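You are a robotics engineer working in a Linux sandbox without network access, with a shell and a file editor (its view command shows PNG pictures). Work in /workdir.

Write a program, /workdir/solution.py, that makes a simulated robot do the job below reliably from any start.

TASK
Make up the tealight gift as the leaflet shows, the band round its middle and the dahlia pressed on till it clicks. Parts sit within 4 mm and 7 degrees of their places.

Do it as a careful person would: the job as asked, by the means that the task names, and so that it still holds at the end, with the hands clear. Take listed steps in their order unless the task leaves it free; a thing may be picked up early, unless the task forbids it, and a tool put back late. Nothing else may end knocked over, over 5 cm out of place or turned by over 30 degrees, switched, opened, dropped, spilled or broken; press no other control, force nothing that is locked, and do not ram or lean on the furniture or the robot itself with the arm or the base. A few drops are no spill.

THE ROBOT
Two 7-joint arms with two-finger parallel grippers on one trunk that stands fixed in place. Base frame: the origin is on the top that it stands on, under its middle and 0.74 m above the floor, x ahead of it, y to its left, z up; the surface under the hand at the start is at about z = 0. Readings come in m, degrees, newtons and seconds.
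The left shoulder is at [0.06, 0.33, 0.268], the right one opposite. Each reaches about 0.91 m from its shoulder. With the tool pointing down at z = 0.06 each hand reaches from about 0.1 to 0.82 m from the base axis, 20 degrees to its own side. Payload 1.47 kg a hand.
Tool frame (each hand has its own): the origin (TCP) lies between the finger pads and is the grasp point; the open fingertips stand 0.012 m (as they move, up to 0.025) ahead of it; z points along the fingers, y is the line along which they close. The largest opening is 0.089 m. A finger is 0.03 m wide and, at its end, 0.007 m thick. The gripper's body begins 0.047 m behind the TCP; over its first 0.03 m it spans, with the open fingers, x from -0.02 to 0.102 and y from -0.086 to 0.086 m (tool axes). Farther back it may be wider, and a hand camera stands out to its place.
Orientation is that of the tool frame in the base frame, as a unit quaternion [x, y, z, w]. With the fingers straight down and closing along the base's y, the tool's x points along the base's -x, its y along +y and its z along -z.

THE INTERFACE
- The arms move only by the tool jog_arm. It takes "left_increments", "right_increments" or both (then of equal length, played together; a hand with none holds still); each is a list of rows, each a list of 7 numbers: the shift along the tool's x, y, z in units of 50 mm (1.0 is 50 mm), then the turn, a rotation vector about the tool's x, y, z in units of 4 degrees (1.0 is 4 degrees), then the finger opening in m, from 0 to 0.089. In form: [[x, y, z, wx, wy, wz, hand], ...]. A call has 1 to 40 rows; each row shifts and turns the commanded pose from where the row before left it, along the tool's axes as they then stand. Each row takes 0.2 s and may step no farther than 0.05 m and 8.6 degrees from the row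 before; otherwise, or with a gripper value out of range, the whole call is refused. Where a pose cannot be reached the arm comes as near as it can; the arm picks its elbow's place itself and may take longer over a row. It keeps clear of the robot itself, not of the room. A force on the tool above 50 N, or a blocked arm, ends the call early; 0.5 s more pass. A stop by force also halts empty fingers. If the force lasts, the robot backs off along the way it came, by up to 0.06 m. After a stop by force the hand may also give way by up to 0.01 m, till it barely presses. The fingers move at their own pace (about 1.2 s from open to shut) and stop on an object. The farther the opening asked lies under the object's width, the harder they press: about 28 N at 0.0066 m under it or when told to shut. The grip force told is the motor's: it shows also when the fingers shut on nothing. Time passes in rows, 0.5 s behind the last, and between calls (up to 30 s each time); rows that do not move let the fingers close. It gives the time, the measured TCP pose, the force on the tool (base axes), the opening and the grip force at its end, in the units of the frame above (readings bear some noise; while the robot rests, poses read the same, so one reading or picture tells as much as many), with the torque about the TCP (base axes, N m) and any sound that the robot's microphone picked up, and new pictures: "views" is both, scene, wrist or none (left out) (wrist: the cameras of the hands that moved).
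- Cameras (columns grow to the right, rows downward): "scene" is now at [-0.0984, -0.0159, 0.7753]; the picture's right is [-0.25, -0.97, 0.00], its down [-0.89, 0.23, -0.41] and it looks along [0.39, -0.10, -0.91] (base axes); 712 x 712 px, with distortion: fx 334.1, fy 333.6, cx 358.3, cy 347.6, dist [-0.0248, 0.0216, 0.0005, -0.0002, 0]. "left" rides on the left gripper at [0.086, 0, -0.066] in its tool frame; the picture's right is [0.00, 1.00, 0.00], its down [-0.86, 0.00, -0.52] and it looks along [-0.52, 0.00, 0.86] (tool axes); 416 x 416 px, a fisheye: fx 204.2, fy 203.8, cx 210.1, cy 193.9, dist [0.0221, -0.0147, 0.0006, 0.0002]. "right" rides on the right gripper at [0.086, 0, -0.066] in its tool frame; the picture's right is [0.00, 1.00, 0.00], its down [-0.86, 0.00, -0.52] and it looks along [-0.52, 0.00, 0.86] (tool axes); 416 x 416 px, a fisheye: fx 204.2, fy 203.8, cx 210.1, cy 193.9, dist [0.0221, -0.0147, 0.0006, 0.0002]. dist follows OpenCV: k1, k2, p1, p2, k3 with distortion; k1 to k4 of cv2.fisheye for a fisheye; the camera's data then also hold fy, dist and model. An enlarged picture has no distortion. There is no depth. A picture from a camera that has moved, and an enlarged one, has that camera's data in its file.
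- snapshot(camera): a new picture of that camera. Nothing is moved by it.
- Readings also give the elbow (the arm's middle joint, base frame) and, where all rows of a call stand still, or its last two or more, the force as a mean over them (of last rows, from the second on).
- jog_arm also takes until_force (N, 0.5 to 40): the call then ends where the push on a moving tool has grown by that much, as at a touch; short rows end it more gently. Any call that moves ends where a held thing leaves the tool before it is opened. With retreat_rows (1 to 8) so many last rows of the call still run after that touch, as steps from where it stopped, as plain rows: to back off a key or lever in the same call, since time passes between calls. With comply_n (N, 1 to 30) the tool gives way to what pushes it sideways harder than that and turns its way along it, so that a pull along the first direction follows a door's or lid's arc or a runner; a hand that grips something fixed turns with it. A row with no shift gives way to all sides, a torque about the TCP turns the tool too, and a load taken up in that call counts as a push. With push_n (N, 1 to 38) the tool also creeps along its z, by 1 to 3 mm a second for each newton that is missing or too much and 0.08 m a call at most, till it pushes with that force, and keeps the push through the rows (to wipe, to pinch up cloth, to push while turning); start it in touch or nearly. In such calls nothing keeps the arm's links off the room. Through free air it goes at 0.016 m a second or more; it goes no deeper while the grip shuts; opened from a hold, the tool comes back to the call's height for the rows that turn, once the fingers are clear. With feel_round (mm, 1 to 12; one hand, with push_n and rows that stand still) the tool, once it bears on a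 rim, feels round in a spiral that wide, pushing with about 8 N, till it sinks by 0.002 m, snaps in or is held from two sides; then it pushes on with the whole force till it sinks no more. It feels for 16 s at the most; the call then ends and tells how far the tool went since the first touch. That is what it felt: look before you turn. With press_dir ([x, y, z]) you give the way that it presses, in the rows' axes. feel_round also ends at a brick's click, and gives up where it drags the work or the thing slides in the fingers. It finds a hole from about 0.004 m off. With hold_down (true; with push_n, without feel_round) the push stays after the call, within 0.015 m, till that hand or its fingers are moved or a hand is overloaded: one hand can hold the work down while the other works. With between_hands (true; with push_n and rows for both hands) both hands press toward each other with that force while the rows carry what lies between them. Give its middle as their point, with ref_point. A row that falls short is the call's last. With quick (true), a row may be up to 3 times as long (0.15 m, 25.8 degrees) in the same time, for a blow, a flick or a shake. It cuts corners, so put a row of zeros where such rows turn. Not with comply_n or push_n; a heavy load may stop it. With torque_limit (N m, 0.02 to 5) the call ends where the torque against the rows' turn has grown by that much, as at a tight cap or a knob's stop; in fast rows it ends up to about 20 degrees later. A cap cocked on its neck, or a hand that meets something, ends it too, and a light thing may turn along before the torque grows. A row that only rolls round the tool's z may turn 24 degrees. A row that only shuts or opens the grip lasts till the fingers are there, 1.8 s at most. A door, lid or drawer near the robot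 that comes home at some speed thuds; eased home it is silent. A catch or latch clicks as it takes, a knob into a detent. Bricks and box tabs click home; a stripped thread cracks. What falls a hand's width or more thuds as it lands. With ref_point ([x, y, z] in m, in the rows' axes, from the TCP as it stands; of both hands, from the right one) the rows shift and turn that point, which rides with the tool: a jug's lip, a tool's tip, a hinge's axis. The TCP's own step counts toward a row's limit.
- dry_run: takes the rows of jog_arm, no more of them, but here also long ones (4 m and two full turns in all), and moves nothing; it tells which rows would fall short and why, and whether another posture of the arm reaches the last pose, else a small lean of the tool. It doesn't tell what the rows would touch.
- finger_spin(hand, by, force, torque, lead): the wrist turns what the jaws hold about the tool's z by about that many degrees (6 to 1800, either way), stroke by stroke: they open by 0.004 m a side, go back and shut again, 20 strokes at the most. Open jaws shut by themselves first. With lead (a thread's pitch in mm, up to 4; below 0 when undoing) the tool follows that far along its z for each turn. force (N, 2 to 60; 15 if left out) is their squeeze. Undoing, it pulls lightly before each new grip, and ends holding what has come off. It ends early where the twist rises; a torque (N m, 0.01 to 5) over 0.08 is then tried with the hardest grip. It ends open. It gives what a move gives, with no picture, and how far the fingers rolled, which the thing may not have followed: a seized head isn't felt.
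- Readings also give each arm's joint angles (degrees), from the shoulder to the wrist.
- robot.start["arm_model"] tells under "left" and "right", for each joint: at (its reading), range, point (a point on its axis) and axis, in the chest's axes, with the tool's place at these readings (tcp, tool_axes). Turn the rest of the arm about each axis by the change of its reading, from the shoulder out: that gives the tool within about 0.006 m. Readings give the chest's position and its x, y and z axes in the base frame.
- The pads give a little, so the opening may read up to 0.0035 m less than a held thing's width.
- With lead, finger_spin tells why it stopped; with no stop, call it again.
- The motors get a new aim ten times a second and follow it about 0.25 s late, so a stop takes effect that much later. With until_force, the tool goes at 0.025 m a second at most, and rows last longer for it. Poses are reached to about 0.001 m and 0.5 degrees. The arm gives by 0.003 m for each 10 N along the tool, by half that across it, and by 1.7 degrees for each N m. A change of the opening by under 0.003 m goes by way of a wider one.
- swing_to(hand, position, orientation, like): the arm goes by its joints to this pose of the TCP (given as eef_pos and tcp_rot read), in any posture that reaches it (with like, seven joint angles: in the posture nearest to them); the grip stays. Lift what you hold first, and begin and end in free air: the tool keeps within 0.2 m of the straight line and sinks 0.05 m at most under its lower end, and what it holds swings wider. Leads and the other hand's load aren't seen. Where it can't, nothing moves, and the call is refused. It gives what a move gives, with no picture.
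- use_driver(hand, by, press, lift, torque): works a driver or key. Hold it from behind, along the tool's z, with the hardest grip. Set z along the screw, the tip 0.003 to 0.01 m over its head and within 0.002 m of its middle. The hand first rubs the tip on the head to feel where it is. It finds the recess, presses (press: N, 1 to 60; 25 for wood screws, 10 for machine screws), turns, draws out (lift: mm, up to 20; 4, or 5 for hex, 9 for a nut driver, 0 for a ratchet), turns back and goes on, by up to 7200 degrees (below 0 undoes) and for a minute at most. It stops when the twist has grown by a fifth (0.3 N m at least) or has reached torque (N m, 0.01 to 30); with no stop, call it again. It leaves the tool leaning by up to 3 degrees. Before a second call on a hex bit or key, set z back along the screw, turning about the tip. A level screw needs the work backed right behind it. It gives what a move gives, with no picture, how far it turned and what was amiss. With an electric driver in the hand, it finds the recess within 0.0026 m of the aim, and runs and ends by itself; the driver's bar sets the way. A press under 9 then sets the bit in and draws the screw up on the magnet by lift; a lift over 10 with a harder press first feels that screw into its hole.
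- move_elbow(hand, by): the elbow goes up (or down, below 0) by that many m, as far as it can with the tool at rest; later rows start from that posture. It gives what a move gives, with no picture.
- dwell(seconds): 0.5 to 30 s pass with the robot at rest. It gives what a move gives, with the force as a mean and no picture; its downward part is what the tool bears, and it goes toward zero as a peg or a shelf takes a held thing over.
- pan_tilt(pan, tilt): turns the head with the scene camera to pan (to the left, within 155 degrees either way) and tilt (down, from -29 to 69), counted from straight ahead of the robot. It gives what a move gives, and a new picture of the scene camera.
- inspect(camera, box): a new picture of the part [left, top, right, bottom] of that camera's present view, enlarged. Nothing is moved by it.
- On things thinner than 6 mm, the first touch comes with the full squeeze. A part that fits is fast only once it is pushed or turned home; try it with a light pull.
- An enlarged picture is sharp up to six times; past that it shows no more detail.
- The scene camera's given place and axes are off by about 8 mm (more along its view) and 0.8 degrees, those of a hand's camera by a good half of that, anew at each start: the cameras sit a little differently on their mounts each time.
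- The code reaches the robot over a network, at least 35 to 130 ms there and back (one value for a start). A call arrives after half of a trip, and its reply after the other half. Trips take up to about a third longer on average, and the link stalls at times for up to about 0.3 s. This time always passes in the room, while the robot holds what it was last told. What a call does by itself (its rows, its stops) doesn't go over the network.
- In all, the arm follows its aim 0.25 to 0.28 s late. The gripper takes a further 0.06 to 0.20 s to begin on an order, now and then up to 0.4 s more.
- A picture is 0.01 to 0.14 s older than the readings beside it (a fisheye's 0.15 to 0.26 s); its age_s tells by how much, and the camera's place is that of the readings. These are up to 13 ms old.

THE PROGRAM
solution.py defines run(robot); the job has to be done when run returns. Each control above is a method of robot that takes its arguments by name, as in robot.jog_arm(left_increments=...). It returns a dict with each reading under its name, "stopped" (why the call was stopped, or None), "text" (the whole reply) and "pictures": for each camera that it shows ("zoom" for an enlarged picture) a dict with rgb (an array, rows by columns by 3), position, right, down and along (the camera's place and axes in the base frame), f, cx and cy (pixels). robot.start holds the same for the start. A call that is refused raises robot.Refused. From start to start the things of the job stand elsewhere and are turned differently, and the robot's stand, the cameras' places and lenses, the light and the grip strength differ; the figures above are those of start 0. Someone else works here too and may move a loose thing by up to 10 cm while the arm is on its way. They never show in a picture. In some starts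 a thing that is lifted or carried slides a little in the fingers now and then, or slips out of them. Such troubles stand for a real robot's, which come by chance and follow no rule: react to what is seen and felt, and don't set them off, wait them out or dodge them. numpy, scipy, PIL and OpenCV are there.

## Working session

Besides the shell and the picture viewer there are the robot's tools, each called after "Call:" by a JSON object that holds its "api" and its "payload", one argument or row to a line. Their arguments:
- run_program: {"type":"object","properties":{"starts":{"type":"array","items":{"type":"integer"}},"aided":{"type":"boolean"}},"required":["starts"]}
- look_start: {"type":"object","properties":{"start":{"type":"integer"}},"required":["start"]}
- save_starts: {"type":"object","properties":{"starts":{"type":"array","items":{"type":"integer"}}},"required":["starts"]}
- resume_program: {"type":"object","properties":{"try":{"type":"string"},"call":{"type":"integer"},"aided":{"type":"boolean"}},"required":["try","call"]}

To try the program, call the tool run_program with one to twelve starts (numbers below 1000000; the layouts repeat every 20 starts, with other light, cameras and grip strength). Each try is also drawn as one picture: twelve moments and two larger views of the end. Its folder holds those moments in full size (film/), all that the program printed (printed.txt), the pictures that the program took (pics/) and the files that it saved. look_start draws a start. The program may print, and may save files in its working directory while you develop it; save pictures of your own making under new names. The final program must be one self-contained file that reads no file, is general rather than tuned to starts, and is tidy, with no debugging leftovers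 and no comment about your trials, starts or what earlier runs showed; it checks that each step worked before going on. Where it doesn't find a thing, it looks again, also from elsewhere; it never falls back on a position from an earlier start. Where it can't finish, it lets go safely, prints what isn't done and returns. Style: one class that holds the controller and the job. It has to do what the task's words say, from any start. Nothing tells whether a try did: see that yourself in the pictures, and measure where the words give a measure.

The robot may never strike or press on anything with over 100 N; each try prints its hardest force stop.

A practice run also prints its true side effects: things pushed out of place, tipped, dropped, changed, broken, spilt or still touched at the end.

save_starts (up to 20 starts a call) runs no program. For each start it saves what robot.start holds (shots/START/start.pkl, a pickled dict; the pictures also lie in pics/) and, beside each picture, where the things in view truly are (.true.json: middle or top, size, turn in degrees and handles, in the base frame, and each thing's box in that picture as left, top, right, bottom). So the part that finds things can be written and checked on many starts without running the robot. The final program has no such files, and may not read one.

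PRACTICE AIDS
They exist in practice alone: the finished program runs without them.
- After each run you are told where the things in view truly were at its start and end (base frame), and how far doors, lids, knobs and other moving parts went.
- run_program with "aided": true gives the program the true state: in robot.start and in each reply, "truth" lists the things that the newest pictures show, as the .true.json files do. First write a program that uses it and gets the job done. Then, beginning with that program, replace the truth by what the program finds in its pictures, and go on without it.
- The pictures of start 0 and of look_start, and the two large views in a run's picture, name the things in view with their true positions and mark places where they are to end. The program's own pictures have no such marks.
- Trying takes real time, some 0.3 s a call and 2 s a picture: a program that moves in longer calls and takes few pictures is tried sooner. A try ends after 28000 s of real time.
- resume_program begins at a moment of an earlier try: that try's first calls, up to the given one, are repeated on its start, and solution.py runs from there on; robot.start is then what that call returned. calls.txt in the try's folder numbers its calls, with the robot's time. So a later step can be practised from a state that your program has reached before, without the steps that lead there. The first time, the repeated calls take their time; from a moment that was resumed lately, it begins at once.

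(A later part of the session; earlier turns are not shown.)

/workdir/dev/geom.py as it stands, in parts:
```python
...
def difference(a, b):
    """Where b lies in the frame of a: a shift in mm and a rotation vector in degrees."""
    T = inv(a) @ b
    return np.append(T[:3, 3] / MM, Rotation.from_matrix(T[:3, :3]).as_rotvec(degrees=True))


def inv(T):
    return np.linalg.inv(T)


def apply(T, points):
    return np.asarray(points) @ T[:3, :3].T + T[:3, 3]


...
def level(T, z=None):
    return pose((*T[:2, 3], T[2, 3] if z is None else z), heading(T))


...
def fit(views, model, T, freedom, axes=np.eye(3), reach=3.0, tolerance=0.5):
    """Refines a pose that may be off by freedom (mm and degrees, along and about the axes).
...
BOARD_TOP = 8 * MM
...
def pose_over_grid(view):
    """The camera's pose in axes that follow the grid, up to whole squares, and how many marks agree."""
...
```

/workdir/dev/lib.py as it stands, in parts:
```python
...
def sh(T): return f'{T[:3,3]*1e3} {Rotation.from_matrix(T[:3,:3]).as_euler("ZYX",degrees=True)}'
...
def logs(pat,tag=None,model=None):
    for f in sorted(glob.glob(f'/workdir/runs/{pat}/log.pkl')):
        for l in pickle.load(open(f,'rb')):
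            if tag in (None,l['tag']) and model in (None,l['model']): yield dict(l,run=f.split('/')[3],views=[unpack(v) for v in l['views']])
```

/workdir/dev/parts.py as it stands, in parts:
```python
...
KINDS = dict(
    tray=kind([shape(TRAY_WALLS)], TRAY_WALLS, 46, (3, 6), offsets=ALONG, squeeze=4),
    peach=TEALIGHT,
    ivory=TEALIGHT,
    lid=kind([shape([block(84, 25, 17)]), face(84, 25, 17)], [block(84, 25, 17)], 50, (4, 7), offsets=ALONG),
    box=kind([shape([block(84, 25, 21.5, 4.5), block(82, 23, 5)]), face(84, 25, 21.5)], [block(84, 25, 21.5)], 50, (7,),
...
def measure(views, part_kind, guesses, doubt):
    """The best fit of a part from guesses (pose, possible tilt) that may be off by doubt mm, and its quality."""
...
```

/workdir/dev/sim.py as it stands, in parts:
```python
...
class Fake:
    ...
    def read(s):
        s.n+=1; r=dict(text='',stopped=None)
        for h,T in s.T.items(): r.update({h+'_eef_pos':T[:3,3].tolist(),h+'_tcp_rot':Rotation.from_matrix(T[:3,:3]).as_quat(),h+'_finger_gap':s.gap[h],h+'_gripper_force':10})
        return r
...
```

```bash
cd /workdir; for s in 26 35; do grep "TRUTH\|TROUBLE\|STEP the band\|STEP the dah" runs/029_start$s/log.txt | sed -e 's/  */ /g' | cut -c1-220 | head -24; echo; done
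```

```text
[257 300s] STEP the band
[281 330s] STEP the band
[303 363s] STEP the band
[309 368s] STEP the band
[318 382s] STEP the band
[353 428s] TRUTH tray [ 358. -330. 18.] -90.0 0 lights [-60, -20, 19, 60] [(' lid', [0, 0, 3], 0), ('band', [68, 0, 2], 0)] [[0.0, -0.4, 0.2], [0.6, -0.5, 0.6]]
[354 432s] TRUTH tray [ 358. -399. 18.] -90.0 0 lights [-60, -21, 19, 59] [(' lid', [0, 0, 3], 0), ('band', [0, 0, 2], 0)] [[0.4, 2.8, 2.7], [0.0, -0.4, -0.1]]
[355 433s] TRUTH tray [ 358. -400. 18.] -90.0 0 lights [-60, -21, 19, 59] [(' lid', [0, 0, 3], 0), ('band', [-1, 0, 2], 0)] [[1.4, 1.2, 2.7], [0.2, -0.2, -0.1]]
[358 435s] TRUTH tray [ 357. -399. 18.] -90.0 0 lights [-60, -20, 19, 60] [(' lid', [0, 0, 3], 0), ('band', [-1, 1, 2], 0)] [[1.2, -1.2, 2.4], [-0.8, 0.3, 0.1]]
[359 436s] TRUTH tray [ 357. -399. 18.] -90.0 0 lights [-60, -20, 19, 60] [(' lid', [0, 0, 3], 0), ('band', [-1, 1, 2], 0)] [[2.0, -1.5, 2.6], [-0.7, 0.9, -0.9]]
[362 437s] TRUTH tray [ 358. -397. 18.] -90.0 0 lights [-60, -21, 19, 59] [(' lid', [-1, -1, 3], 0), ('band', [2, 0, 2], 0)] [[1.2, -2.6, 3.2], [-0.3, 1.2, -0.5]]
[363 439s] TRUTH tray [ 358. -396. 18.] -90.0 0 lights [-60, -20, 19, 60] [(' lid', [0, -1, 3], 0), ('band', [3, 0, 2], 0)] [[1.0, -0.8, 3.9], [0.0, 0.3, -0.5]]
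[366 440s] TRUTH tray [ 358. -396. 18.] -90.0 0 lights [-60, -20, 19, 60] [(' lid', [0, -1, 3], 0), ('band', [3, 0, 2], 0)] [[0.4, 1.0, 2.6], [-1.0, 0.9, -0.5]]
[367 441s] TRUTH tray [ 358. -396. 18.] -90.0 0 lights [-60, -20, 19, 60] [(' lid', [0, -1, 3], 0), ('band', [3, 0, 2], 0)] [[1.2, 0.9, 3.9], [-0.9, 0.0, 0.7]]
[370 444s] TRUTH tray [ 357. -394. 23.] -90.0 0 lights [-59, -20, 20, 60] [(' lid', [0, 0, 4], 0), ('band', [5, 0, 4], 0)] [[-0.6, -0.9, -0.8], [-0.3, -0.5, -1.0]]
[371 450s] TRUTH tray [ 355. -121. 22.] -89.0 0 lights [-60, -20, 19, 59] [(' lid', [0, 1, 4], 0), ('band', [1, 0, 3], 0)] [[-1.5, 1.3, -1.2], [-0.3, -0.5, -0.6]]
[372 452s] TRUTH tray [ 356. -120. 20.] -89.0 0 lights [-60, -20, 19, 59] [(' lid', [0, 1, 3], 0), ('band', [3, 0, 3], 0)] [[0.2, 0.9, -0.1], [0.7, 0.2, -0.5]]
[373 453s] TRUTH tray [ 356. -120. 20.] -89.0 0 lights [-60, -20, 19, 59] [(' lid', [0, 1, 3], 0), ('band', [3, 0, 3], 0)] [[0.5, -0.2, 0.2], [0.6, 0.1, 0.4]]
[374 454s] TRUTH tray [ 356. -120. 20.] -89.0 0 lights [-60, -20, 19, 59] [(' lid', [0, 1, 3], 0), ('band', [3, 0, 3], 0)] [[0.6, -0.2, 0.4], [-0.5, -0.4, 0.0]]
[375 455s] TRUTH tray [ 356. -120. 20.] -89.0 0 lights [-60, -20, 19, 59] [(' lid', [0, 1, 3], 0), ('band', [3, 0, 3], 0)] [[-0.2, 0.2, 0.6], [-0.3, 0.0, -1.1]]
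[376 457s] STEP the band
[386 471s] STEP the band
[395 482s] STEP the band
[415 510s] TRUTH tray [ 356. -122. 20.] -88.0 0 lights [-60, -21, 19, 59] [(' lid', [0, 0, 4], 0), ('band', [1, 1, 3], 0)] [[-0.6, 0.3, 0.6], [0.0, -0.2, 0.0]]

[64 88s] TROUBLE in order the lid slipped out of the fingers
[293 345s] STEP the band
[314 380s] STEP the band
[320 385s] STEP the band
[329 396s] STEP the band
[359 440s] TRUTH tray [327. 343. 18.] -90.0 0 lights [-60, -20, 20, 60] [(' lid', [0, 0, 3], 0), ('band', [-69, -1, 3], 0)] [[-0.7, 0.9, -0.5], [-0.4, 0.6, 0.0]]
[360 444s] TRUTH tray [327. 411. 18.] -90.0 0 lights [-58, -19, 21, 61] [(' lid', [-1, 0, 3], 0), ('band', [-1, -1, 3], 0)] [[0.0, -0.1, 0.3], [-0.6, -1.0, 0.6]]
[361 445s] TRUTH tray [327. 411. 18.] -90.0 1 lights [-58, -19, 21, 61] [(' lid', [-1, 0, 4], 0), ('band', [-1, -1, 3], 0)] [[0.8, -0.4, 0.6], [0.0, 0.1, 0.0]]
[364 447s] TRUTH tray [327. 408. 18.] -90.0 0 lights [-58, -19, 20, 60] [(' lid', [0, 0, 4], 0), ('band', [-4, -1, 3], 0)] [[-0.1, -0.1, -0.1], [-0.3, 0.2, -0.2]]
[365 448s] TRUTH tray [327. 408. 18.] -90.0 0 lights [-58, -19, 21, 60] [(' lid', [0, 0, 4], 0), ('band', [-4, -1, 3], 0)] [[-0.1, -0.7, 0.5], [-0.1, 0.3, -1.1]]
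[368 450s] TRUTH tray [327. 410. 18.] -90.0 0 lights [-58, -19, 21, 61] [(' lid', [0, 0, 3], 0), ('band', [-2, -1, 3], 0)] [[-0.1, -0.2, 0.4], [0.1, -1.0, 0.9]]
[369 451s] TRUTH tray [327. 410. 18.] -90.0 1 lights [-58, -19, 21, 60] [(' lid', [-1, 0, 4], 0), ('band', [-2, -1, 3], 0)] [[0.0, 0.9, 0.0], [-0.2, -0.1, -0.3]]
[372 453s] TRUTH tray [327. 411. 23.] -90.0 0 lights [-58, -19, 21, 61] [(' lid', [0, 0, 5], 0), ('band', [-1, -1, 4], 0)] [[0.9, -0.2, 0.0], [-0.1, 0.9, -1.9]]
[373 462s] TRUTH tray [329. 18. 22.] -90.0 0 lights [-58, -19, 21, 60] [(' lid', [0, -1, 5], 0), ('band', [-3, 0, 4], 0)] [[0.6, 0.0, 1.2], [0.2, -0.1, -1.0]]
[374 464s] TRUTH tray [328. -78. 22.] -90.0 0 lights [-58, -19, 20, 60] [(' lid', [-1, 1, 5], 0), ('band', [-2, 0, 4], 0)] [[0.2, 0.9, -1.1], [0.1, -0.1, -0.5]]
[375 466s] TRUTH tray [328. -80. 20.] -90.0 0 lights [-58, -19, 21, 60] [(' lid', [0, 0, 3], 0), ('band', [-2, 0, 3], 0)] [[0.3, -0.2, 0.1], [-0.5, 0.0, -0.5]]
[376 467s] TRUTH tray [328. -80. 20.] -90.0 0 lights [-58, -19, 20, 60] [(' lid', [0, 0, 3], 0), ('band', [-2, -1, 3], 0)] [[1.0, 0.0, -0.2], [-1.0, 0.0, -0.9]]
[377 469s] TRUTH tray [328. -80. 20.] -90.0 0 lights [-58, -19, 20, 60] [(' lid', [0, 1, 3], 0), ('band', [-2, 0, 3], 0)] [[-1.4, -0.2, -0.3], [0.3, 0.5, -0.3]]
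[378 470s] TRUTH tray [328. -80. 20.] -90.0 0 lights [-58, -19, 20, 60] [(' lid', [0, 1, 3], 0), ('band', [-2, 0, 3], 0)] [[-0.7, -0.6, 0.9], [-0.5, 0.3, -0.5]]
[379 472s] STEP the band
[389 485s] STEP the band
[398 495s] STEP the dahlia
[426 529s] STEP the band
[446 552s] TRUTH tray [329. -78. 20.] -90.0 0 lights [-58, -19, 21, 60] [(' lid', [0, 0, 3], 0), ('band', [0, -1, 3], 0)] [[0.3, 0.6, 0.5], [-0.3, -0.7, 1.2]]
```

```bash
cd /workdir; cat dev/t_log.py; cat dev/lib.py; sed -n 140,275p dev/geom.py
```

```text
exec(open('/workdir/dev/lib.py').read())
run=glob.glob(f"/workdir/runs/*{sys.argv[1]}")[-1] if "_" in sys.argv[1] else glob.glob(f"/workdir/runs/{int(sys.argv[1]):03d}_*")[0]
L=pickle.load(open(run+'/log.pkl','rb'))
def unpack(v): return SimpleNamespace(**{**vars(v),'rgb':cv2.imdecode(v.rgb,1).astype(np.float32)})
if __name__=='__main__':
    ns=[int(a) for a in sys.argv[2:]]
    ims=[]
    for l in L:
        if l['n'] in ns:
            for v in l['views']:
                v=unpack(v); m=BOARD if l['model']=='board' else KINDS[l['model']].outline
                ims.append(draw(v,m,l['T'])); print(len(ims),l['n'],l['tag'],l['model'],sh(l['T']),round(l['q'],2))
    c=min(3,len(ims)) if len(ims)!=4 else 2
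    montage(ims,c,1400//c if c>1 else 900)
import pickle,sys,glob,json,time
from PIL import Image
exec(open('/workdir/dev/geom.py').read()); exec(open('/workdir/dev/parts.py').read())
np.set_printoptions(precision=2,suppress=True,linewidth=170)
def sh(T): return f'{T[:3,3]*1e3} {Rotation.from_matrix(T[:3,:3]).as_euler("ZYX",degrees=True)}'
def wview(l): return SimpleNamespace(rgb=l['rgb'].astype(np.float32),f=l['f'],c=l['c'],T=l['T'],blockers=l['blockers'])
def draw(view,model,T,k=1):
    im=cv2.resize(view.rgb.astype(np.uint8),None,fx=k,fy=k,interpolation=cv2.INTER_CUBIC)
    P,uv,o=outline(view,model,T)
    for a in uv: cv2.circle(im,tuple(np.rint(((a+.5)*k-.5)*16).astype(int)),16,(0,255,0),-1,cv2.LINE_AA,4)
    return im
def montage(ims,cols,size,out='/workdir/pics/m.png'):
    ims=[cv2.resize(np.asarray(i,np.uint8),(size,size),interpolation=cv2.INTER_AREA) for i in ims]; ims+=[ims[0]*0]*(-len(ims)%cols)
    Image.fromarray(np.vstack([np.hstack(ims[i:i+cols]) for i in range(0,len(ims),cols)])).save(out)
def short(t): return t['name'].split()[0 if 'light' in t['name'] else -1]
def layout(n): return list({(t['name'],tuple(t['centre'])):t for g in glob.glob(f'/workdir/shots/{n%20}/pics/*.true.json') for t in json.load(open(g))['things']}.values())
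def unpack(v): return SimpleNamespace(**{**vars(v),'rgb':cv2.imdecode(v.rgb,1).astype(np.float32)})
def logs(pat,tag=None,model=None):
    for f in sorted(glob.glob(f'/workdir/runs/{pat}/log.pkl')):
        for l in pickle.load(open(f,'rb')):
            if tag in (None,l['tag']) and model in (None,l['model']): yield dict(l,run=f.split('/')[3],views=[unpack(v) for v in l['views']])
# ---------------------------------------------------------------- pictures

def camera_pose(picture):
    T = pose(picture['position'])
    T[:3, :3] = Rotation.from_matrix(np.column_stack([picture[k] for k in ('right', 'down', 'along')])).as_matrix()
    return T


def make_view(picture, T, blockers=()):
    """An enlarged picture with its camera's pose and the solids that hide parts of it."""
    return SimpleNamespace(rgb=picture['rgb'].astype(np.float32), f=picture['f'],
                           c=np.array([picture['cx'], picture['cy']]), T=T, blockers=list(blockers))


def project(view, points):
    q = apply(inv(view.T), points)
    return view.f * q[..., :2] / np.maximum(q[..., 2:], MM) + view.c


def on_plane(view, uv, z):
    rays = np.column_stack([(uv - view.c) / view.f, np.ones(len(uv))]) @ view.T[:3, :3].T
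    return view.T[:3, 3] + rays * ((z - view.T[2, 3]) / rays[:, 2:])


def sample(view, uv):
    uv = uv.astype(np.float32)
    return cv2.remap(view.rgb, uv[..., 0], uv[..., 1], cv2.INTER_CUBIC, borderMode=cv2.BORDER_REPLICATE)


# ---------------------------------------------------------------- fitting a model to the edges in pictures

def outline(view, model, T):
    """The model's visible outline: points, their pixels, and the pixels per mm outward."""
    eye = apply(inv(T), view.T[:3, 3])
    samples = np.vstack([model.edges, model.rims])
    P, tangent = samples[:, :3], samples[:, 3:]
    out = np.cross(tangent, eye - P)
    keep = np.linalg.norm(out, axis=1) > 0.25 * np.linalg.norm(eye - P, axis=1)
    out /= np.linalg.norm(out, axis=1, keepdims=True) + 1e-12
    n = len(model.edges)
    front, back = (crosses(model.solids, eye, P[:n] + s * 0.01 * MM * out[:n]) for s in (1, -1))
    keep[:n] &= front != back
    out[:n][front] *= -1
    P, out, tangent = P[keep], out[keep], tangent[keep]
    uv = project(view, apply(T, P))
    along = project(view, apply(T, P + MM * tangent)) - uv
    normal = along[:, ::-1] * [1, -1] / np.linalg.norm(along, axis=1, keepdims=True)
    scale = ((project(view, apply(T, P + MM * out)) - uv) * normal).sum(1)
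    keep = ((uv > 4) & (uv < np.array(view.rgb.shape[1::-1]) - 5)).all(1)
    for step in (0, 1.5 * MM):
        keep &= ~crosses(view.blockers, view.T[:3, 3], apply(T, P + step * out), 1.0)
    return P[keep], uv[keep], (normal * scale[:, None])[keep]


def edge_scores(view, uv, outward, reach, striped):
    """Searches across the outline for colour steps with plain ground beyond them; thin lines count only if striped.

    Gives the offsets tried (mm), and for each point and offset the step's exact place and its score.
    """
    size = np.linalg.norm(outward, axis=1)
    ds = 0.5 / np.median(size)
    s = np.arange(-np.ceil(reach / ds) - 4, np.ceil((reach + 3.5) / ds) + 9) * ds
    sideways = (outward[:, ::-1] * [1, -1] / size[:, None])[:, None]
    line = uv[:, None] + s[:, None] * outward[:, None]
    colour = np.mean([sample(view, line + k * sideways) for k in (-1, 0, 1)], axis=0)
    if not striped:
        colour = grey_opening(colour, size=(1, 2 * int(0.5 / ds + 1.5) + 1, 1))
    step = np.linalg.norm(gaussian_filter1d(colour, 1.5, axis=1, order=1, mode='nearest'), axis=2)
    sharp = step / (step + 6)
    half = int(1.5 / ds)
    beyond = np.roll(maximum_filter1d(sharp, 2 * half + 1, axis=1), -(half + 6), axis=1)
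    before, after = np.roll(step, 1, 1), np.roll(step, -1, 1)
    peak = (step >= before) & (step > after) & (abs(s) <= reach)
    where = s + ds * np.clip((before - after) / np.minimum(2 * (before - 2 * step + after), -1e-6), -0.5, 0.5)
    return s, where, np.where(peak, sharp * (1.1 - beyond), 0)


def shifted(T, axes, d):
    """T shifted along the given axes and turned about its own origin."""
    out = T.copy()
    out[:3, 3] += axes @ d[:3]
    out[:3, :3] = Rotation.from_rotvec(axes @ d[3:]).as_matrix() @ T[:3, :3]
    return out


def observe(views, model, T, axes, reach):
    """For each view: how the outline moves with the six pose changes, and the edges near it."""
    out = []
    for view in views:
        P, uv, outward = outline(view, model, T)
        if len(P) >= 3:
            moved = [project(view, apply(shifted(T, axes, d * 1e-5), P)) for d in np.eye(6)]
            J = np.stack([((m - uv) * outward).sum(1) / (outward ** 2).sum(1) / 1e-5 for m in moved], 1)
            out.append((J, *edge_scores(view, uv, outward, reach, model.striped)))
    return out


def fit(views, model, T, freedom, axes=np.eye(3), reach=3.0, tolerance=0.5):
    """Refines a pose that may be off by freedom (mm and degrees, along and about the axes).

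    Gives the pose and the share of the outline that lies on edges, in the worse of the first two axes.
    """
    bound = np.maximum(freedom, 0.01) * np.repeat([MM, np.pi / 180], 3)
    seen = observe(views, model, T, axes, 0.5)
    if not seen:
        return T, 0.0
    effect = np.abs(np.vstack([o[0] for o in seen])).max(0) * bound
    widest = np.argsort(effect)[-3:]
    tries = np.array(list(itertools.product(*[
        np.linspace(-b, b, 2 * min(int(e / 0.7), 8) + 1) if k in widest and e > 0.7 else [0]
        for k, (b, e) in enumerate(zip(bound, effect))])))
    votes = 0
    for J, s, _, score in observe(views, model, T, axes, np.linalg.norm(effect[widest]) + 1):
        width = max(0.5, effect.max() / 16) / (s[1] - s[0])
        soft = gaussian_filter1d(maximum_filter1d(score, int(2 * width) + 1, axis=1), width / 2, axis=1)
        index = np.clip(np.rint((tries @ J.T - s[0]) / (s[1] - s[0])).astype(int), 0, len(s) - 1)
        votes = votes + soft[np.arange(len(J)), index].sum(1)
    total = tries[np.argmax(votes)]
    T = shifted(T, axes, total)
    last = 1.7 * tolerance
    for reach in (*np.geomspace(reach, last, 2 + int(2 * np.log2(reach / last))), last):
        seen = observe(views, model, T, axes, reach)
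        if not seen:
            return T, 0.0
        J = np.vstack([o[0] for o in seen])
        best = [(score * np.exp(-(s / reach) ** 2)).argmax(1)[:, None] for _, s, _, score in seen]
        offset, weight = (np.concatenate([np.take_along_axis(o[k], b, 1)[:, 0] for o, b in zip(seen, best)])
                          for k in (2, 3))
        weight = np.where(weight > 0.15, weight, 0)
        d = np.zeros(6)
        for _ in range(6):
            w = weight / (1 + ((offset - J @ d) / (reach / 4)) ** 2) / tolerance ** 2
            d = np.linalg.solve(J.T @ (J * w[:, None]) + np.diag(4 / bound ** 2),
                                J.T @ (w * offset) - 4 * total / bound ** 2)
        total = total + d
        T = shifted(T, axes, d)
```

```bash
cd /workdir; for s in 26 35; do sed -n '/^\[3[4-9][0-9] /p;/^\[4[0-4][0-9] /p' runs/029_start$s/log.txt | grep -v "TRUTH\| plan " | sed -e 's/  */ /g' | cut -c1-100 | head -48; echo; done
```

```text
[342 414s] look band [0.4 0. 0. ] 1.0
[343 414s] look box [-2.5 -0.3 -0.3] 0.87
[347 420s] held band gap 54.5 13.6N
[356 433s] look box [ 1.2 0. -0.1] 0.76
[357 433s] look band [ 0.8 -0. -0.6] 0.47
[360 436s] look box [ 0.2 -0.1 -0.1] 0.73
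[361 436s] look band [ 1.7 -2.7 -0.9] 0.42
[364 439s] look box [-0.1 0. 0.1] 0.7
[365 439s] look band [-1.7 -0. 0.6] 0.62
[368 441s] look box [-0. -0. 0.1] 0.75
[369 441s] look band [-0.1 -0. 0. ] 0.61
[376 457s] STEP the band
[386 471s] pose band 2 [ 356.2 -122.8 8. ] y90.6 t0.0 1.0 moved 3.5
[386 471s] STEP the band
[395 482s] pose box 2 [ 356.5 -119.4 10.3] y-88.5 t0.0 0.86 moved 0.5
[395 482s] STEP the band
[400 491s] look box [ 0.4 -0. -0. ] 0.81
[405 498s] held box gap 50.0 16.8N
[409 503s] look band [ 1.7 -0.6 0.2] 1.0
[410 503s] look box [-0.2 0.1 0.1] 0.69
[414 510s] held band gap 54.5 12.7N
[417 512s] look box [ 0.2 -0.1 -0.1] 0.74
[418 512s] look band [0.6 0. 0.3] 0.18
[425 522s] STEP the band
[435 536s] pose band 2 [ 356.1 -121.5 8. ] y90.0 t0.0 1.0 moved 1.8
[435 536s] STEP the band
[444 547s] pose box 2 [ 356.4 -118.3 9.4] y-89.1 t0.1 0.87 moved 0.6
[444 547s] STEP the band
[449 560s] look box [ 2.2 -0.1 -0. ] 0.92

[344 422s] look band [0.4 0. 0. ] 1.0
[345 422s] look box [-1.2 0. 0. ] 0.88
[348 428s] held band gap 54.3 14.0N
[362 445s] look box [ 1.3 -0.2 0. ] 0.8
[363 445s] look band [ 4. -2.4 -0. ] 0.49
[366 448s] look box [-0. 0. 0.] 0.84
[367 448s] look band [-3.1 -3.3 0. ] 0.57
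[370 451s] look box [ 0.1 -0.1 -0. ] 0.83
[371 451s] look band [ 0. 0.4 -0.1] 0.51
[379 472s] STEP the band
[389 485s] pose band 2 [328. -77.5 8. ] y-89.6 t0.0 1.0 moved 5.4
[389 485s] STEP the band
[398 495s] pose box 2 [328.7 -79.9 10. ] y90.0 t0.0 0.86 moved 0.5
[398 495s] STEP the dahlia
[406 506s] pose dahlia 2 [ 387.2 -315. 8. ] y6.8 t0.0 0.88 moved 2.9
[409 509s] look dahlia [-0.1 0.1 -0. ] 0.89
[413 514s] held dahlia gap 39.5 11.3N
[417 520s] grip dahlia [ 0. 0. 0.4 -0. -0.1 0. ] 0.67
[418 520s] look band [-0.3 0.4 0. ] 1.0
[424 525s] ! jog_arm ['heard: snap'] 1.5 [array([-22, -36, -1, 111, 0, 104, -22]), array([ 20, -1, 2
[424 526s] lowered [-0.3 0.5 1.4 -0.2 -0.1 0. ]
[426 529s] STEP the band
[431 533s] look box [-0.6 -0.3 -0. ] 0.75
[436 539s] held box gap 49.9 15.7N
[440 546s] look band [ 0.5 0.1 -0.1] 0.95
[441 546s] look box [ 0.3 -0.2 -0.2] 0.78
[445 552s] held band gap 54.6 13.6N
[448 553s] look box [ 0.1 0.2 -0. ] 0.73
[449 553s] look band [ 0.8 -0. -0.3] 0.09
```

```bash
cd /workdir; python3 dev/t_log.py 029_start21 100 150 182
```

```text
1 100 pose tray [300.45   0.27   9.73] [-90.8    1.    -0.43] 0.85
2 100 pose tray [300.45   0.27   9.73] [-90.8    1.    -0.43] 0.85
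3 150 look tray [299.03  -0.84   9.63] [-91.05  -0.    -0.  ] 0.69
4 150 look peach [298.82 -61.92   9.92] [89.24  0.03 -0.  ] 0.92
5 182 look tray [299.6    0.59   9.63] [-91.06  -0.     0.  ] 0.76
6 182 look peach [299.22 -60.81   9.92] [89.23  0.03 -0.  ] 1.0
7 182 look peach [301.92  57.58  10.02] [88.83  0.04  0.07] 1.0
```

View /workdir/pics/m.png

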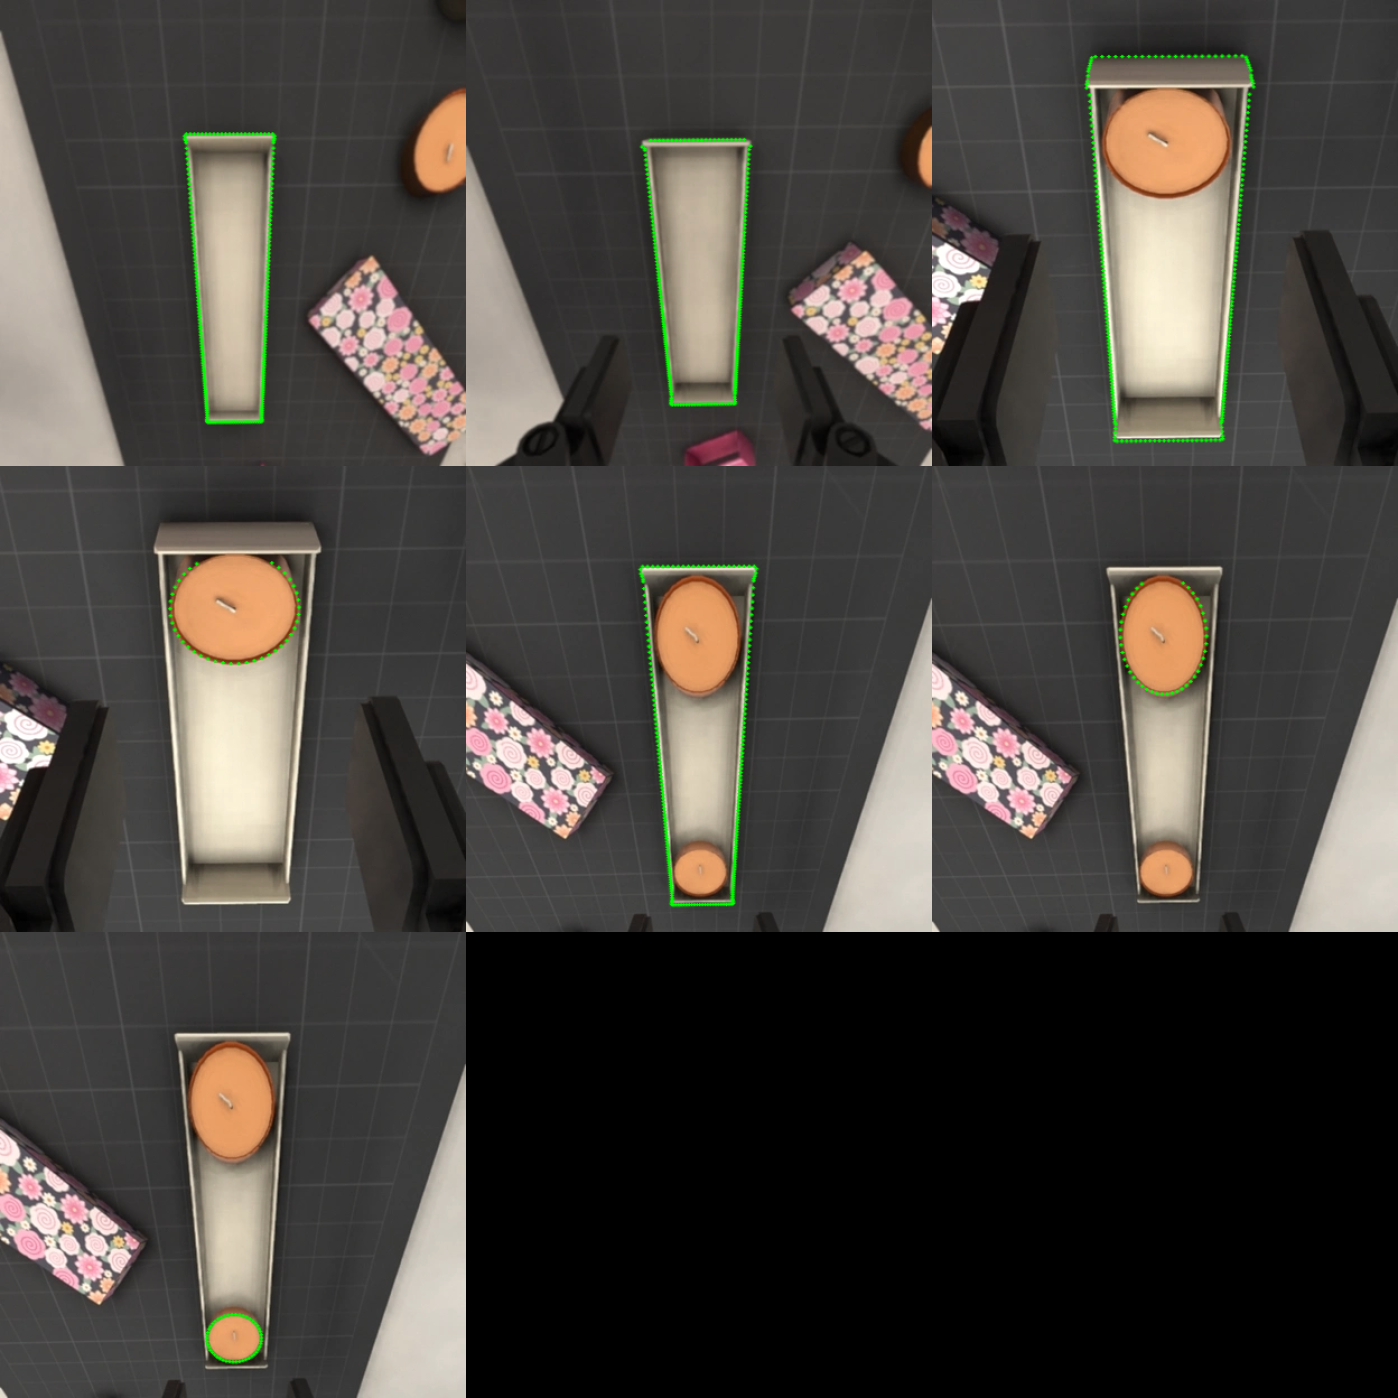

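```bash
cd /workdir; cat > /tmp/d4.py <<'EOF'
exec(open('/workdir/dev/lib.py').read())
for l in logs('029_start21','pose','tray'):
    if l['n']>240: break
    k=KINDS['tray']; V=l['views']
    flat=level(l['T'],BOARD_TOP)
    T,q=measure(V,k,[(flat,0)],4)
    each=[]
    for v in V:
        U,q1=fit([v],k.outline,T,[3,3,4,3,3,1],T[:3,:3]); W,q2=measure([v],k,[(flat,0)],4)
        each.append((difference(T,U).round(1).tolist(),round(float(q1),2),round(float(q2),2)))
    print(l['n'],sh(l['T']),round(l['q'],2),'| flat',sh(T),round(q,2)); 
    for e in each: print('     ',e)
EOF
python3 /tmp/d4.py; sed -n 275,345p dev/geom.py
```

```text
57 [ 209.84 -174.26    8.  ] [102.25  -0.     0.  ] 0.85 | flat [ 209.84 -174.26    8.  ] [102.25  -0.     0.  ] 0.84
      ([0.1, 0.0, 0.4, 0.3, 0.3, -0.1], 0.85, 0.84)
      ([0.1, 0.1, 0.1, 0.3, 0.0, 0.0], 0.86, 0.86)
80 [ 210.73 -174.31    8.  ] [101.87   0.     0.  ] 0.79 | flat [ 210.73 -174.31    8.  ] [101.88   0.     0.  ] 0.77
      ([0.3, -0.1, 0.5, -0.4, 0.2, 0.1], 0.62, 0.59)
      ([0.3, -0.1, 0.4, -0.0, -0.1, 0.1], 0.92, 0.91)
100 [300.45   0.27   9.73] [-90.8    1.    -0.43] 0.85 | flat [300.74   0.06   8.  ] [-90.74  -0.    -0.  ] 0.5
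      ([-0.0, -0.1, 1.9, -0.1, 1.4, 0.0], 0.78, 0.5)
      ([-0.3, -0.3, 1.4, -0.1, 0.9, -0.1], 0.88, 0.58)
120 [299.45  -0.06   9.63] [-91.06   0.    -0.  ] 0.84 | flat [299.55  -0.19   8.  ] [-90.78  -0.    -0.  ] 0.65
      ([0.2, 0.2, 1.6, -0.0, 1.6, -0.1], 0.74, 0.57)
      ([-0.2, -0.1, 1.3, -0.3, 0.5, -0.3], 0.98, 0.76)
191 [299.38  -0.52   9.63] [-91.09   0.    -0.  ] 0.87 | flat [299.77  -1.03   8.  ] [-90.95  -0.     0.  ] 0.51
      ([-0.2, -0.1, 2.3, -0.1, 1.7, 0.1], 0.78, 0.53)
      ([-0.6, -0.4, 1.9, 0.2, 1.0, -0.2], 0.86, 0.51)
209 [ 387.16 -173.59    8.  ] [-91.1  -0.   -0. ] 0.48 | flat [ 387.18 -173.6     8.  ] [-91.12  -0.    -0.  ] 0.48
      ([0.1, 0.2, 1.6, -0.4, -1.8, 0.3], 0.82, 0.5)
      ([0.1, 0.0, 2.5, 0.0, 1.0, 0.0], 0.85, 0.49)
212 [ 387.43 -173.78   10.16] [-90.97  -0.04  -0.08] 0.6 | flat [ 386.71 -173.53    8.  ] [-91.1  -0.   -0. ] 0.4
      ([0.2, 0.7, 1.6, -0.3, -1.8, 0.3], 0.82, 0.5)
      ([0.5, 0.6, 3.5, -0.1, -0.7, 0.1], 0.8, 0.49)
      ([-1.3, -1.8, -3.4, 1.4, 0.4, -0.1], 0.6, 0.5)
234 [301.35  -0.52  10.19] [-91.04   0.    -0.  ] 0.85 | flat [301.02  -0.6    8.  ] [-91.14  -0.    -0.  ] 0.58
      ([0.4, 0.4, 2.3, -0.0, 1.8, -0.1], 0.81, 0.53)
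      ([-0.1, 0.2, 1.6, -0.2, 0.5, 0.1], 0.96, 0.75)
        T = shifted(T, axes, d)
    agree = np.minimum(weight / 0.4, 1) * (abs(offset - J @ d) < tolerance)
    return T, min(agree @ J[:, k] ** 2 / ((J[:, k] ** 2).sum() + 1) for k in (0, 1))


# ---------------------------------------------------------------- a hand camera's mount, from the board's grid

BOARD_TOP = 8 * MM
GRID = 20 * MM


def grid_marks(rgb):
    """Pixels on thin bright lines over plain ground, with the lines' directions."""
    grey = rgb.mean(2)
    smooth = cv2.GaussianBlur(np.log(grey + 10), (0, 0), 1.0)
    gx, gy = (cv2.Sobel(smooth, -1, i, 1 - i, ksize=1) / 2 for i in (1, 0))
    xx, yy = (cv2.Sobel(smooth, -1, i, 2 - i, ksize=1) for i in (2, 0))
    xy = cv2.Sobel(smooth, -1, 1, 1, ksize=3) / 4
    bend = (xx + yy) / 2 - np.hypot((xx - yy) / 2, xy)
    angle = 0.5 * np.arctan2(-2 * xy, yy - xx)
    normal = np.dstack([np.cos(angle), np.sin(angle)])
    to_crest = normal * (-(gx * normal[..., 0] + gy * normal[..., 1]) / np.minimum(bend, -1e-6))[..., None]
    ground, kernel = cv2.medianBlur(grey.astype(np.uint8), 5), np.ones((11, 11))
    plain = cv2.dilate(ground, kernel) < 1.15 * cv2.erode(ground, kernel) + 3
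    found = (bend < -0.006) & (abs(to_crest) < 0.5).all(2) & plain
    return (np.argwhere(found)[:, ::-1] + to_crest[found])[::2], (normal[found][:, ::-1] * [1, -1])[::2]


def pose_over_grid(view):
    """The camera's pose in axes that follow the grid, up to whole squares, and how many marks agree."""
    uv, tangent = grid_marks(view.rgb)
    if len(uv) < 100:
        return view.T, 0
    d = (on_plane(view, uv + tangent, BOARD_TOP) - on_plane(view, uv, BOARD_TOP))[:, :2] @ [1, 1j]
    turn = -np.angle((d ** 4 / abs(d) ** 4).sum()) / 4
    d = d * np.exp(1j * turn)
    straight = abs(np.sin(2 * np.angle(d))) < 0.25
    uv, axis = uv[straight], (abs(d.real) > abs(d.imag))[straight].astype(int)

    def across(x):
        moved = SimpleNamespace(f=view.f, c=view.c, T=shifted(view.T, np.eye(3), x))
        return on_plane(moved, uv, BOARD_TOP)[np.arange(len(uv)), axis]

    x = np.array([0, 0, 0, 0, 0, turn])
    waves = np.exp(2j * np.pi * across(x) / GRID)
    x[:2] = [-np.angle(waves[axis == k].sum()) * GRID / (2 * np.pi) for k in (0, 1)]
    for scale in (3, 1, 0.3, 0.1):
        x = least_squares(lambda x: wrap(across(x), GRID) / MM, x, loss='cauchy', f_scale=scale, x_scale=MM).x
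    agree = abs(wrap(across(x), GRID)) < 0.3 * MM
    return shifted(view.T, np.eye(3), x), min(agree[axis == k].sum() for k in (0, 1))


def mount_error(pairs):
    """The camera's error on its mount, from pairs of told and seen poses; with the misfit of each (mm)."""
    def misfit(x):
        out = []
        for told, seen in pairs:
            T = pose((x[6], x[7], 0), np.degrees(x[8])) @ told @ motion(x[:6])
            off = T[:3, 3] - seen[:3, 3]
            out += [*wrap(off[:2], GRID) / MM, off[2] / MM, *3 * difference(seen, T)[3:]]
        return np.append(out, x[:6] / np.repeat([0.03, 0.1], 3))

    turn = np.radians(np.median([heading(seen @ inv(told)) for told, seen in pairs]))
    best = min((least_squares(misfit, [0, 0, 0, 0, 0, 0, dx, dy, turn], x_scale=MM, loss='soft_l1', f_scale=0.3)
                for dx, dy in itertools.product(np.arange(3) * GRID / 3, repeat=2)), key=lambda r: r.cost)
    return motion(best.x[:6]), best.fun[:-6].reshape(-1, 6)
```

```bash
cd /workdir; cat > /tmp/d5.py <<'EOF'
exec(open('/workdir/dev/lib.py').read())
for l in logs('029_start21'):
    if l['n']>200: break
    if l['tag'] in ('search','board'): continue
    k=KINDS[l['model']]
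    for v in l['views']:
        S,m=pose_over_grid(v)
        d=difference(v.T,S); dz=(S[2,3]-v.T[2,3])*1e3
        # height of the board's plane under the part, as the told camera would put it
        P=apply(v.T@inv(S),[[*l['T'][:2,3],BOARD_TOP]])[0]
        s=''
        if l['model']=='tray':
            T,q=measure([v],k,[(level(l['T'],BOARD_TOP),0)],4); U,q1=fit([v],k.outline,T,[3,3,4,3,3,1],T[:3,:3]); s=f'flat q{q:.2f} free {difference(T,U)[2:5].round(1)} q{q1:.2f}'
        print(l['n'],l['tag'],l['model'],'cam',(v.T[:3,3]*1e3).round(),'marks',m,'dz',round(dz,1),'plane',round((P[2]-BOARD_TOP)*1e3,1),d[3:].round(2),s)
EOF
python3 /tmp/d5.py
```

```text
57 pose tray cam [ 220. -188.  211.] marks 611 dz 0.1 plane -0.1 [ 0.05  0.36 -0.59] flat q0.84 free [0.4 0.3 0.3] q0.85
57 pose tray cam [ 232. -257.  158.] marks 497 dz 0.1 plane -0.1 [ 0.03  0.32 -0.57] flat q0.86 free [ 0.1  0.3 -0. ] q0.86
60 look tray cam [ 228. -256.  154.] marks 465 dz 0.1 plane -0.0 [ 0.04  0.39 -0.55] flat q0.86 free [-0.1 -0.7 -0.1] q0.86
80 pose tray cam [264. -51. 211.] marks 353 dz 0.1 plane -0.5 [-0.07  0.26 -0.76] flat q0.59 free [ 0.5 -0.4  0.2] q0.61
80 pose tray cam [187. -24. 156.] marks 396 dz 0.6 plane -0.5 [ 0.04  0.38 -0.61] flat q0.91 free [ 0.4 -0.  -0.1] q0.92
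83 look tray cam [184. -27. 157.] marks 343 dz 0.4 plane -0.3 [ 0.02  0.38 -0.61] flat q0.93 free [ 0.2  0.1 -0.1] q0.93
100 pose tray cam [305.  18. 224.] marks 961 dz -0.1 plane 0.1 [-0.09  0.28 -0.66] flat q0.50 free [ 1.9 -0.1  1.3] q0.78
100 pose tray cam [307.  90. 170.] marks 838 dz -0.1 plane -0.1 [-0.08  0.28 -0.66] flat q0.58 free [ 1.4 -0.1  0.9] q0.88
101 look tray cam [307.  90. 170.] marks 813 dz -0.0 plane -0.1 [-0.07  0.26 -0.67] flat q0.94 free [ 1.1 -0.   0.4] q0.97
120 pose tray cam [305.  20. 226.] marks 970 dz 0.2 plane -0.3 [-0.15  0.25 -0.68] flat q0.57 free [ 1.6 -0.   1.6] q0.74
120 pose tray cam [307.  89. 171.] marks 857 dz -0.1 plane -0.0 [-0.11  0.28 -0.66] flat q0.76 free [ 1.3 -0.3  0.5] q0.98
128 pose peach cam [ 315. -247.  221.] marks 455 dz -0.1 plane 0.1 [ 0.03  0.33 -0.58] 
128 pose peach cam [ 316. -317.  165.] marks 462 dz 0.1 plane 0.2 [ 0.2   0.34 -0.54] 
131 look peach cam [ 313. -316.  163.] marks 235 dz -0.7 plane -0.1 [-0.47  0.33 -0.55] 
139 grip peach cam [ 361. -112.  141.] marks 169 dz 0.1 plane -0.1 [ 0.02  0.4  -0.54] 
140 look tray cam [ 361. -112.  141.] marks 777 dz -0.0 plane 0.0 [ 0.03  0.39 -0.56] flat q0.92 free [-0.5  0.4  0.2] q0.95
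150 look tray cam [ 299. -146.  166.] marks 556 dz 0.1 plane 0.1 [ 0.05  0.33 -0.58] flat q0.94 free [0.  0.1 0.1] q0.95
150 look peach cam [ 299. -146.  166.] marks 556 dz 0.1 plane 0.0 [ 0.05  0.33 -0.58] 
157 pose peach cam [420.  62. 221.] marks 534 dz 0.3 plane -0.3 [-0.    0.38 -0.53] 
157 pose peach cam [421.  -4. 165.] marks 629 dz 0.2 plane 0.1 [ 0.17  0.38 -0.55] 
160 look peach cam [420.  -7. 165.] marks 303 dz -0.3 plane 0.2 [-0.06  0.14 -0.7 ] 
168 grip peach cam [366.  10. 130.] marks 248 dz 0.1 plane -0.0 [ 0.03  0.35 -0.56] 
169 look tray cam [366.  10. 130.] marks 497 dz 0.1 plane -0.2 [ 0.04  0.43 -0.54] flat q0.91 free [-0.6  0.9  0.3] q0.88
182 look tray cam [300. -23. 168.] marks 988 dz 0.3 plane -0.3 [ 0.02  0.39 -0.57] flat q0.85 free [ 0.7 -0.1 -0.2] q0.95
182 look peach cam [300. -23. 168.] marks 988 dz 0.3 plane -0.3 [ 0.02  0.39 -0.57] 
182 look peach cam [300. -23. 168.] marks 988 dz 0.3 plane -0.3 [ 0.02  0.39 -0.57] 
191 pose tray cam [305.  19. 228.] marks 1000 dz 0.1 plane -0.1 [-0.09  0.27 -0.64] flat q0.53 free [ 2.3 -0.2  1.7] q0.78
191 pose tray cam [304.  91. 171.] marks 913 dz 0.0 plane -0.2 [-0.09  0.32 -0.65] flat q0.51 free [1.9 0.2 1. ] q0.86
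194 look tray cam [305.  61. 172.] marks 813 dz -0.0 plane -0.0 [-0.08  0.27 -0.67] flat q0.66 free [ 1.8 -0.   0.4] q0.98
```

```bash
cd /workdir; python3 dev/t_log.py 029_start26 444 449 356
```

```text
1 356 look box [ 357.69 -399.61    7.69] [-89.84   0.09   0.08] 0.76
2 444 pose box [ 356.43 -118.26    9.36] [-89.06   0.1   -0.06] 0.87
3 444 pose box [ 356.43 -118.26    9.36] [-89.06   0.1   -0.06] 0.87
4 449 look box [ 356.34 -120.42    9.36] [-89.1    0.1   -0.06] 0.92
```

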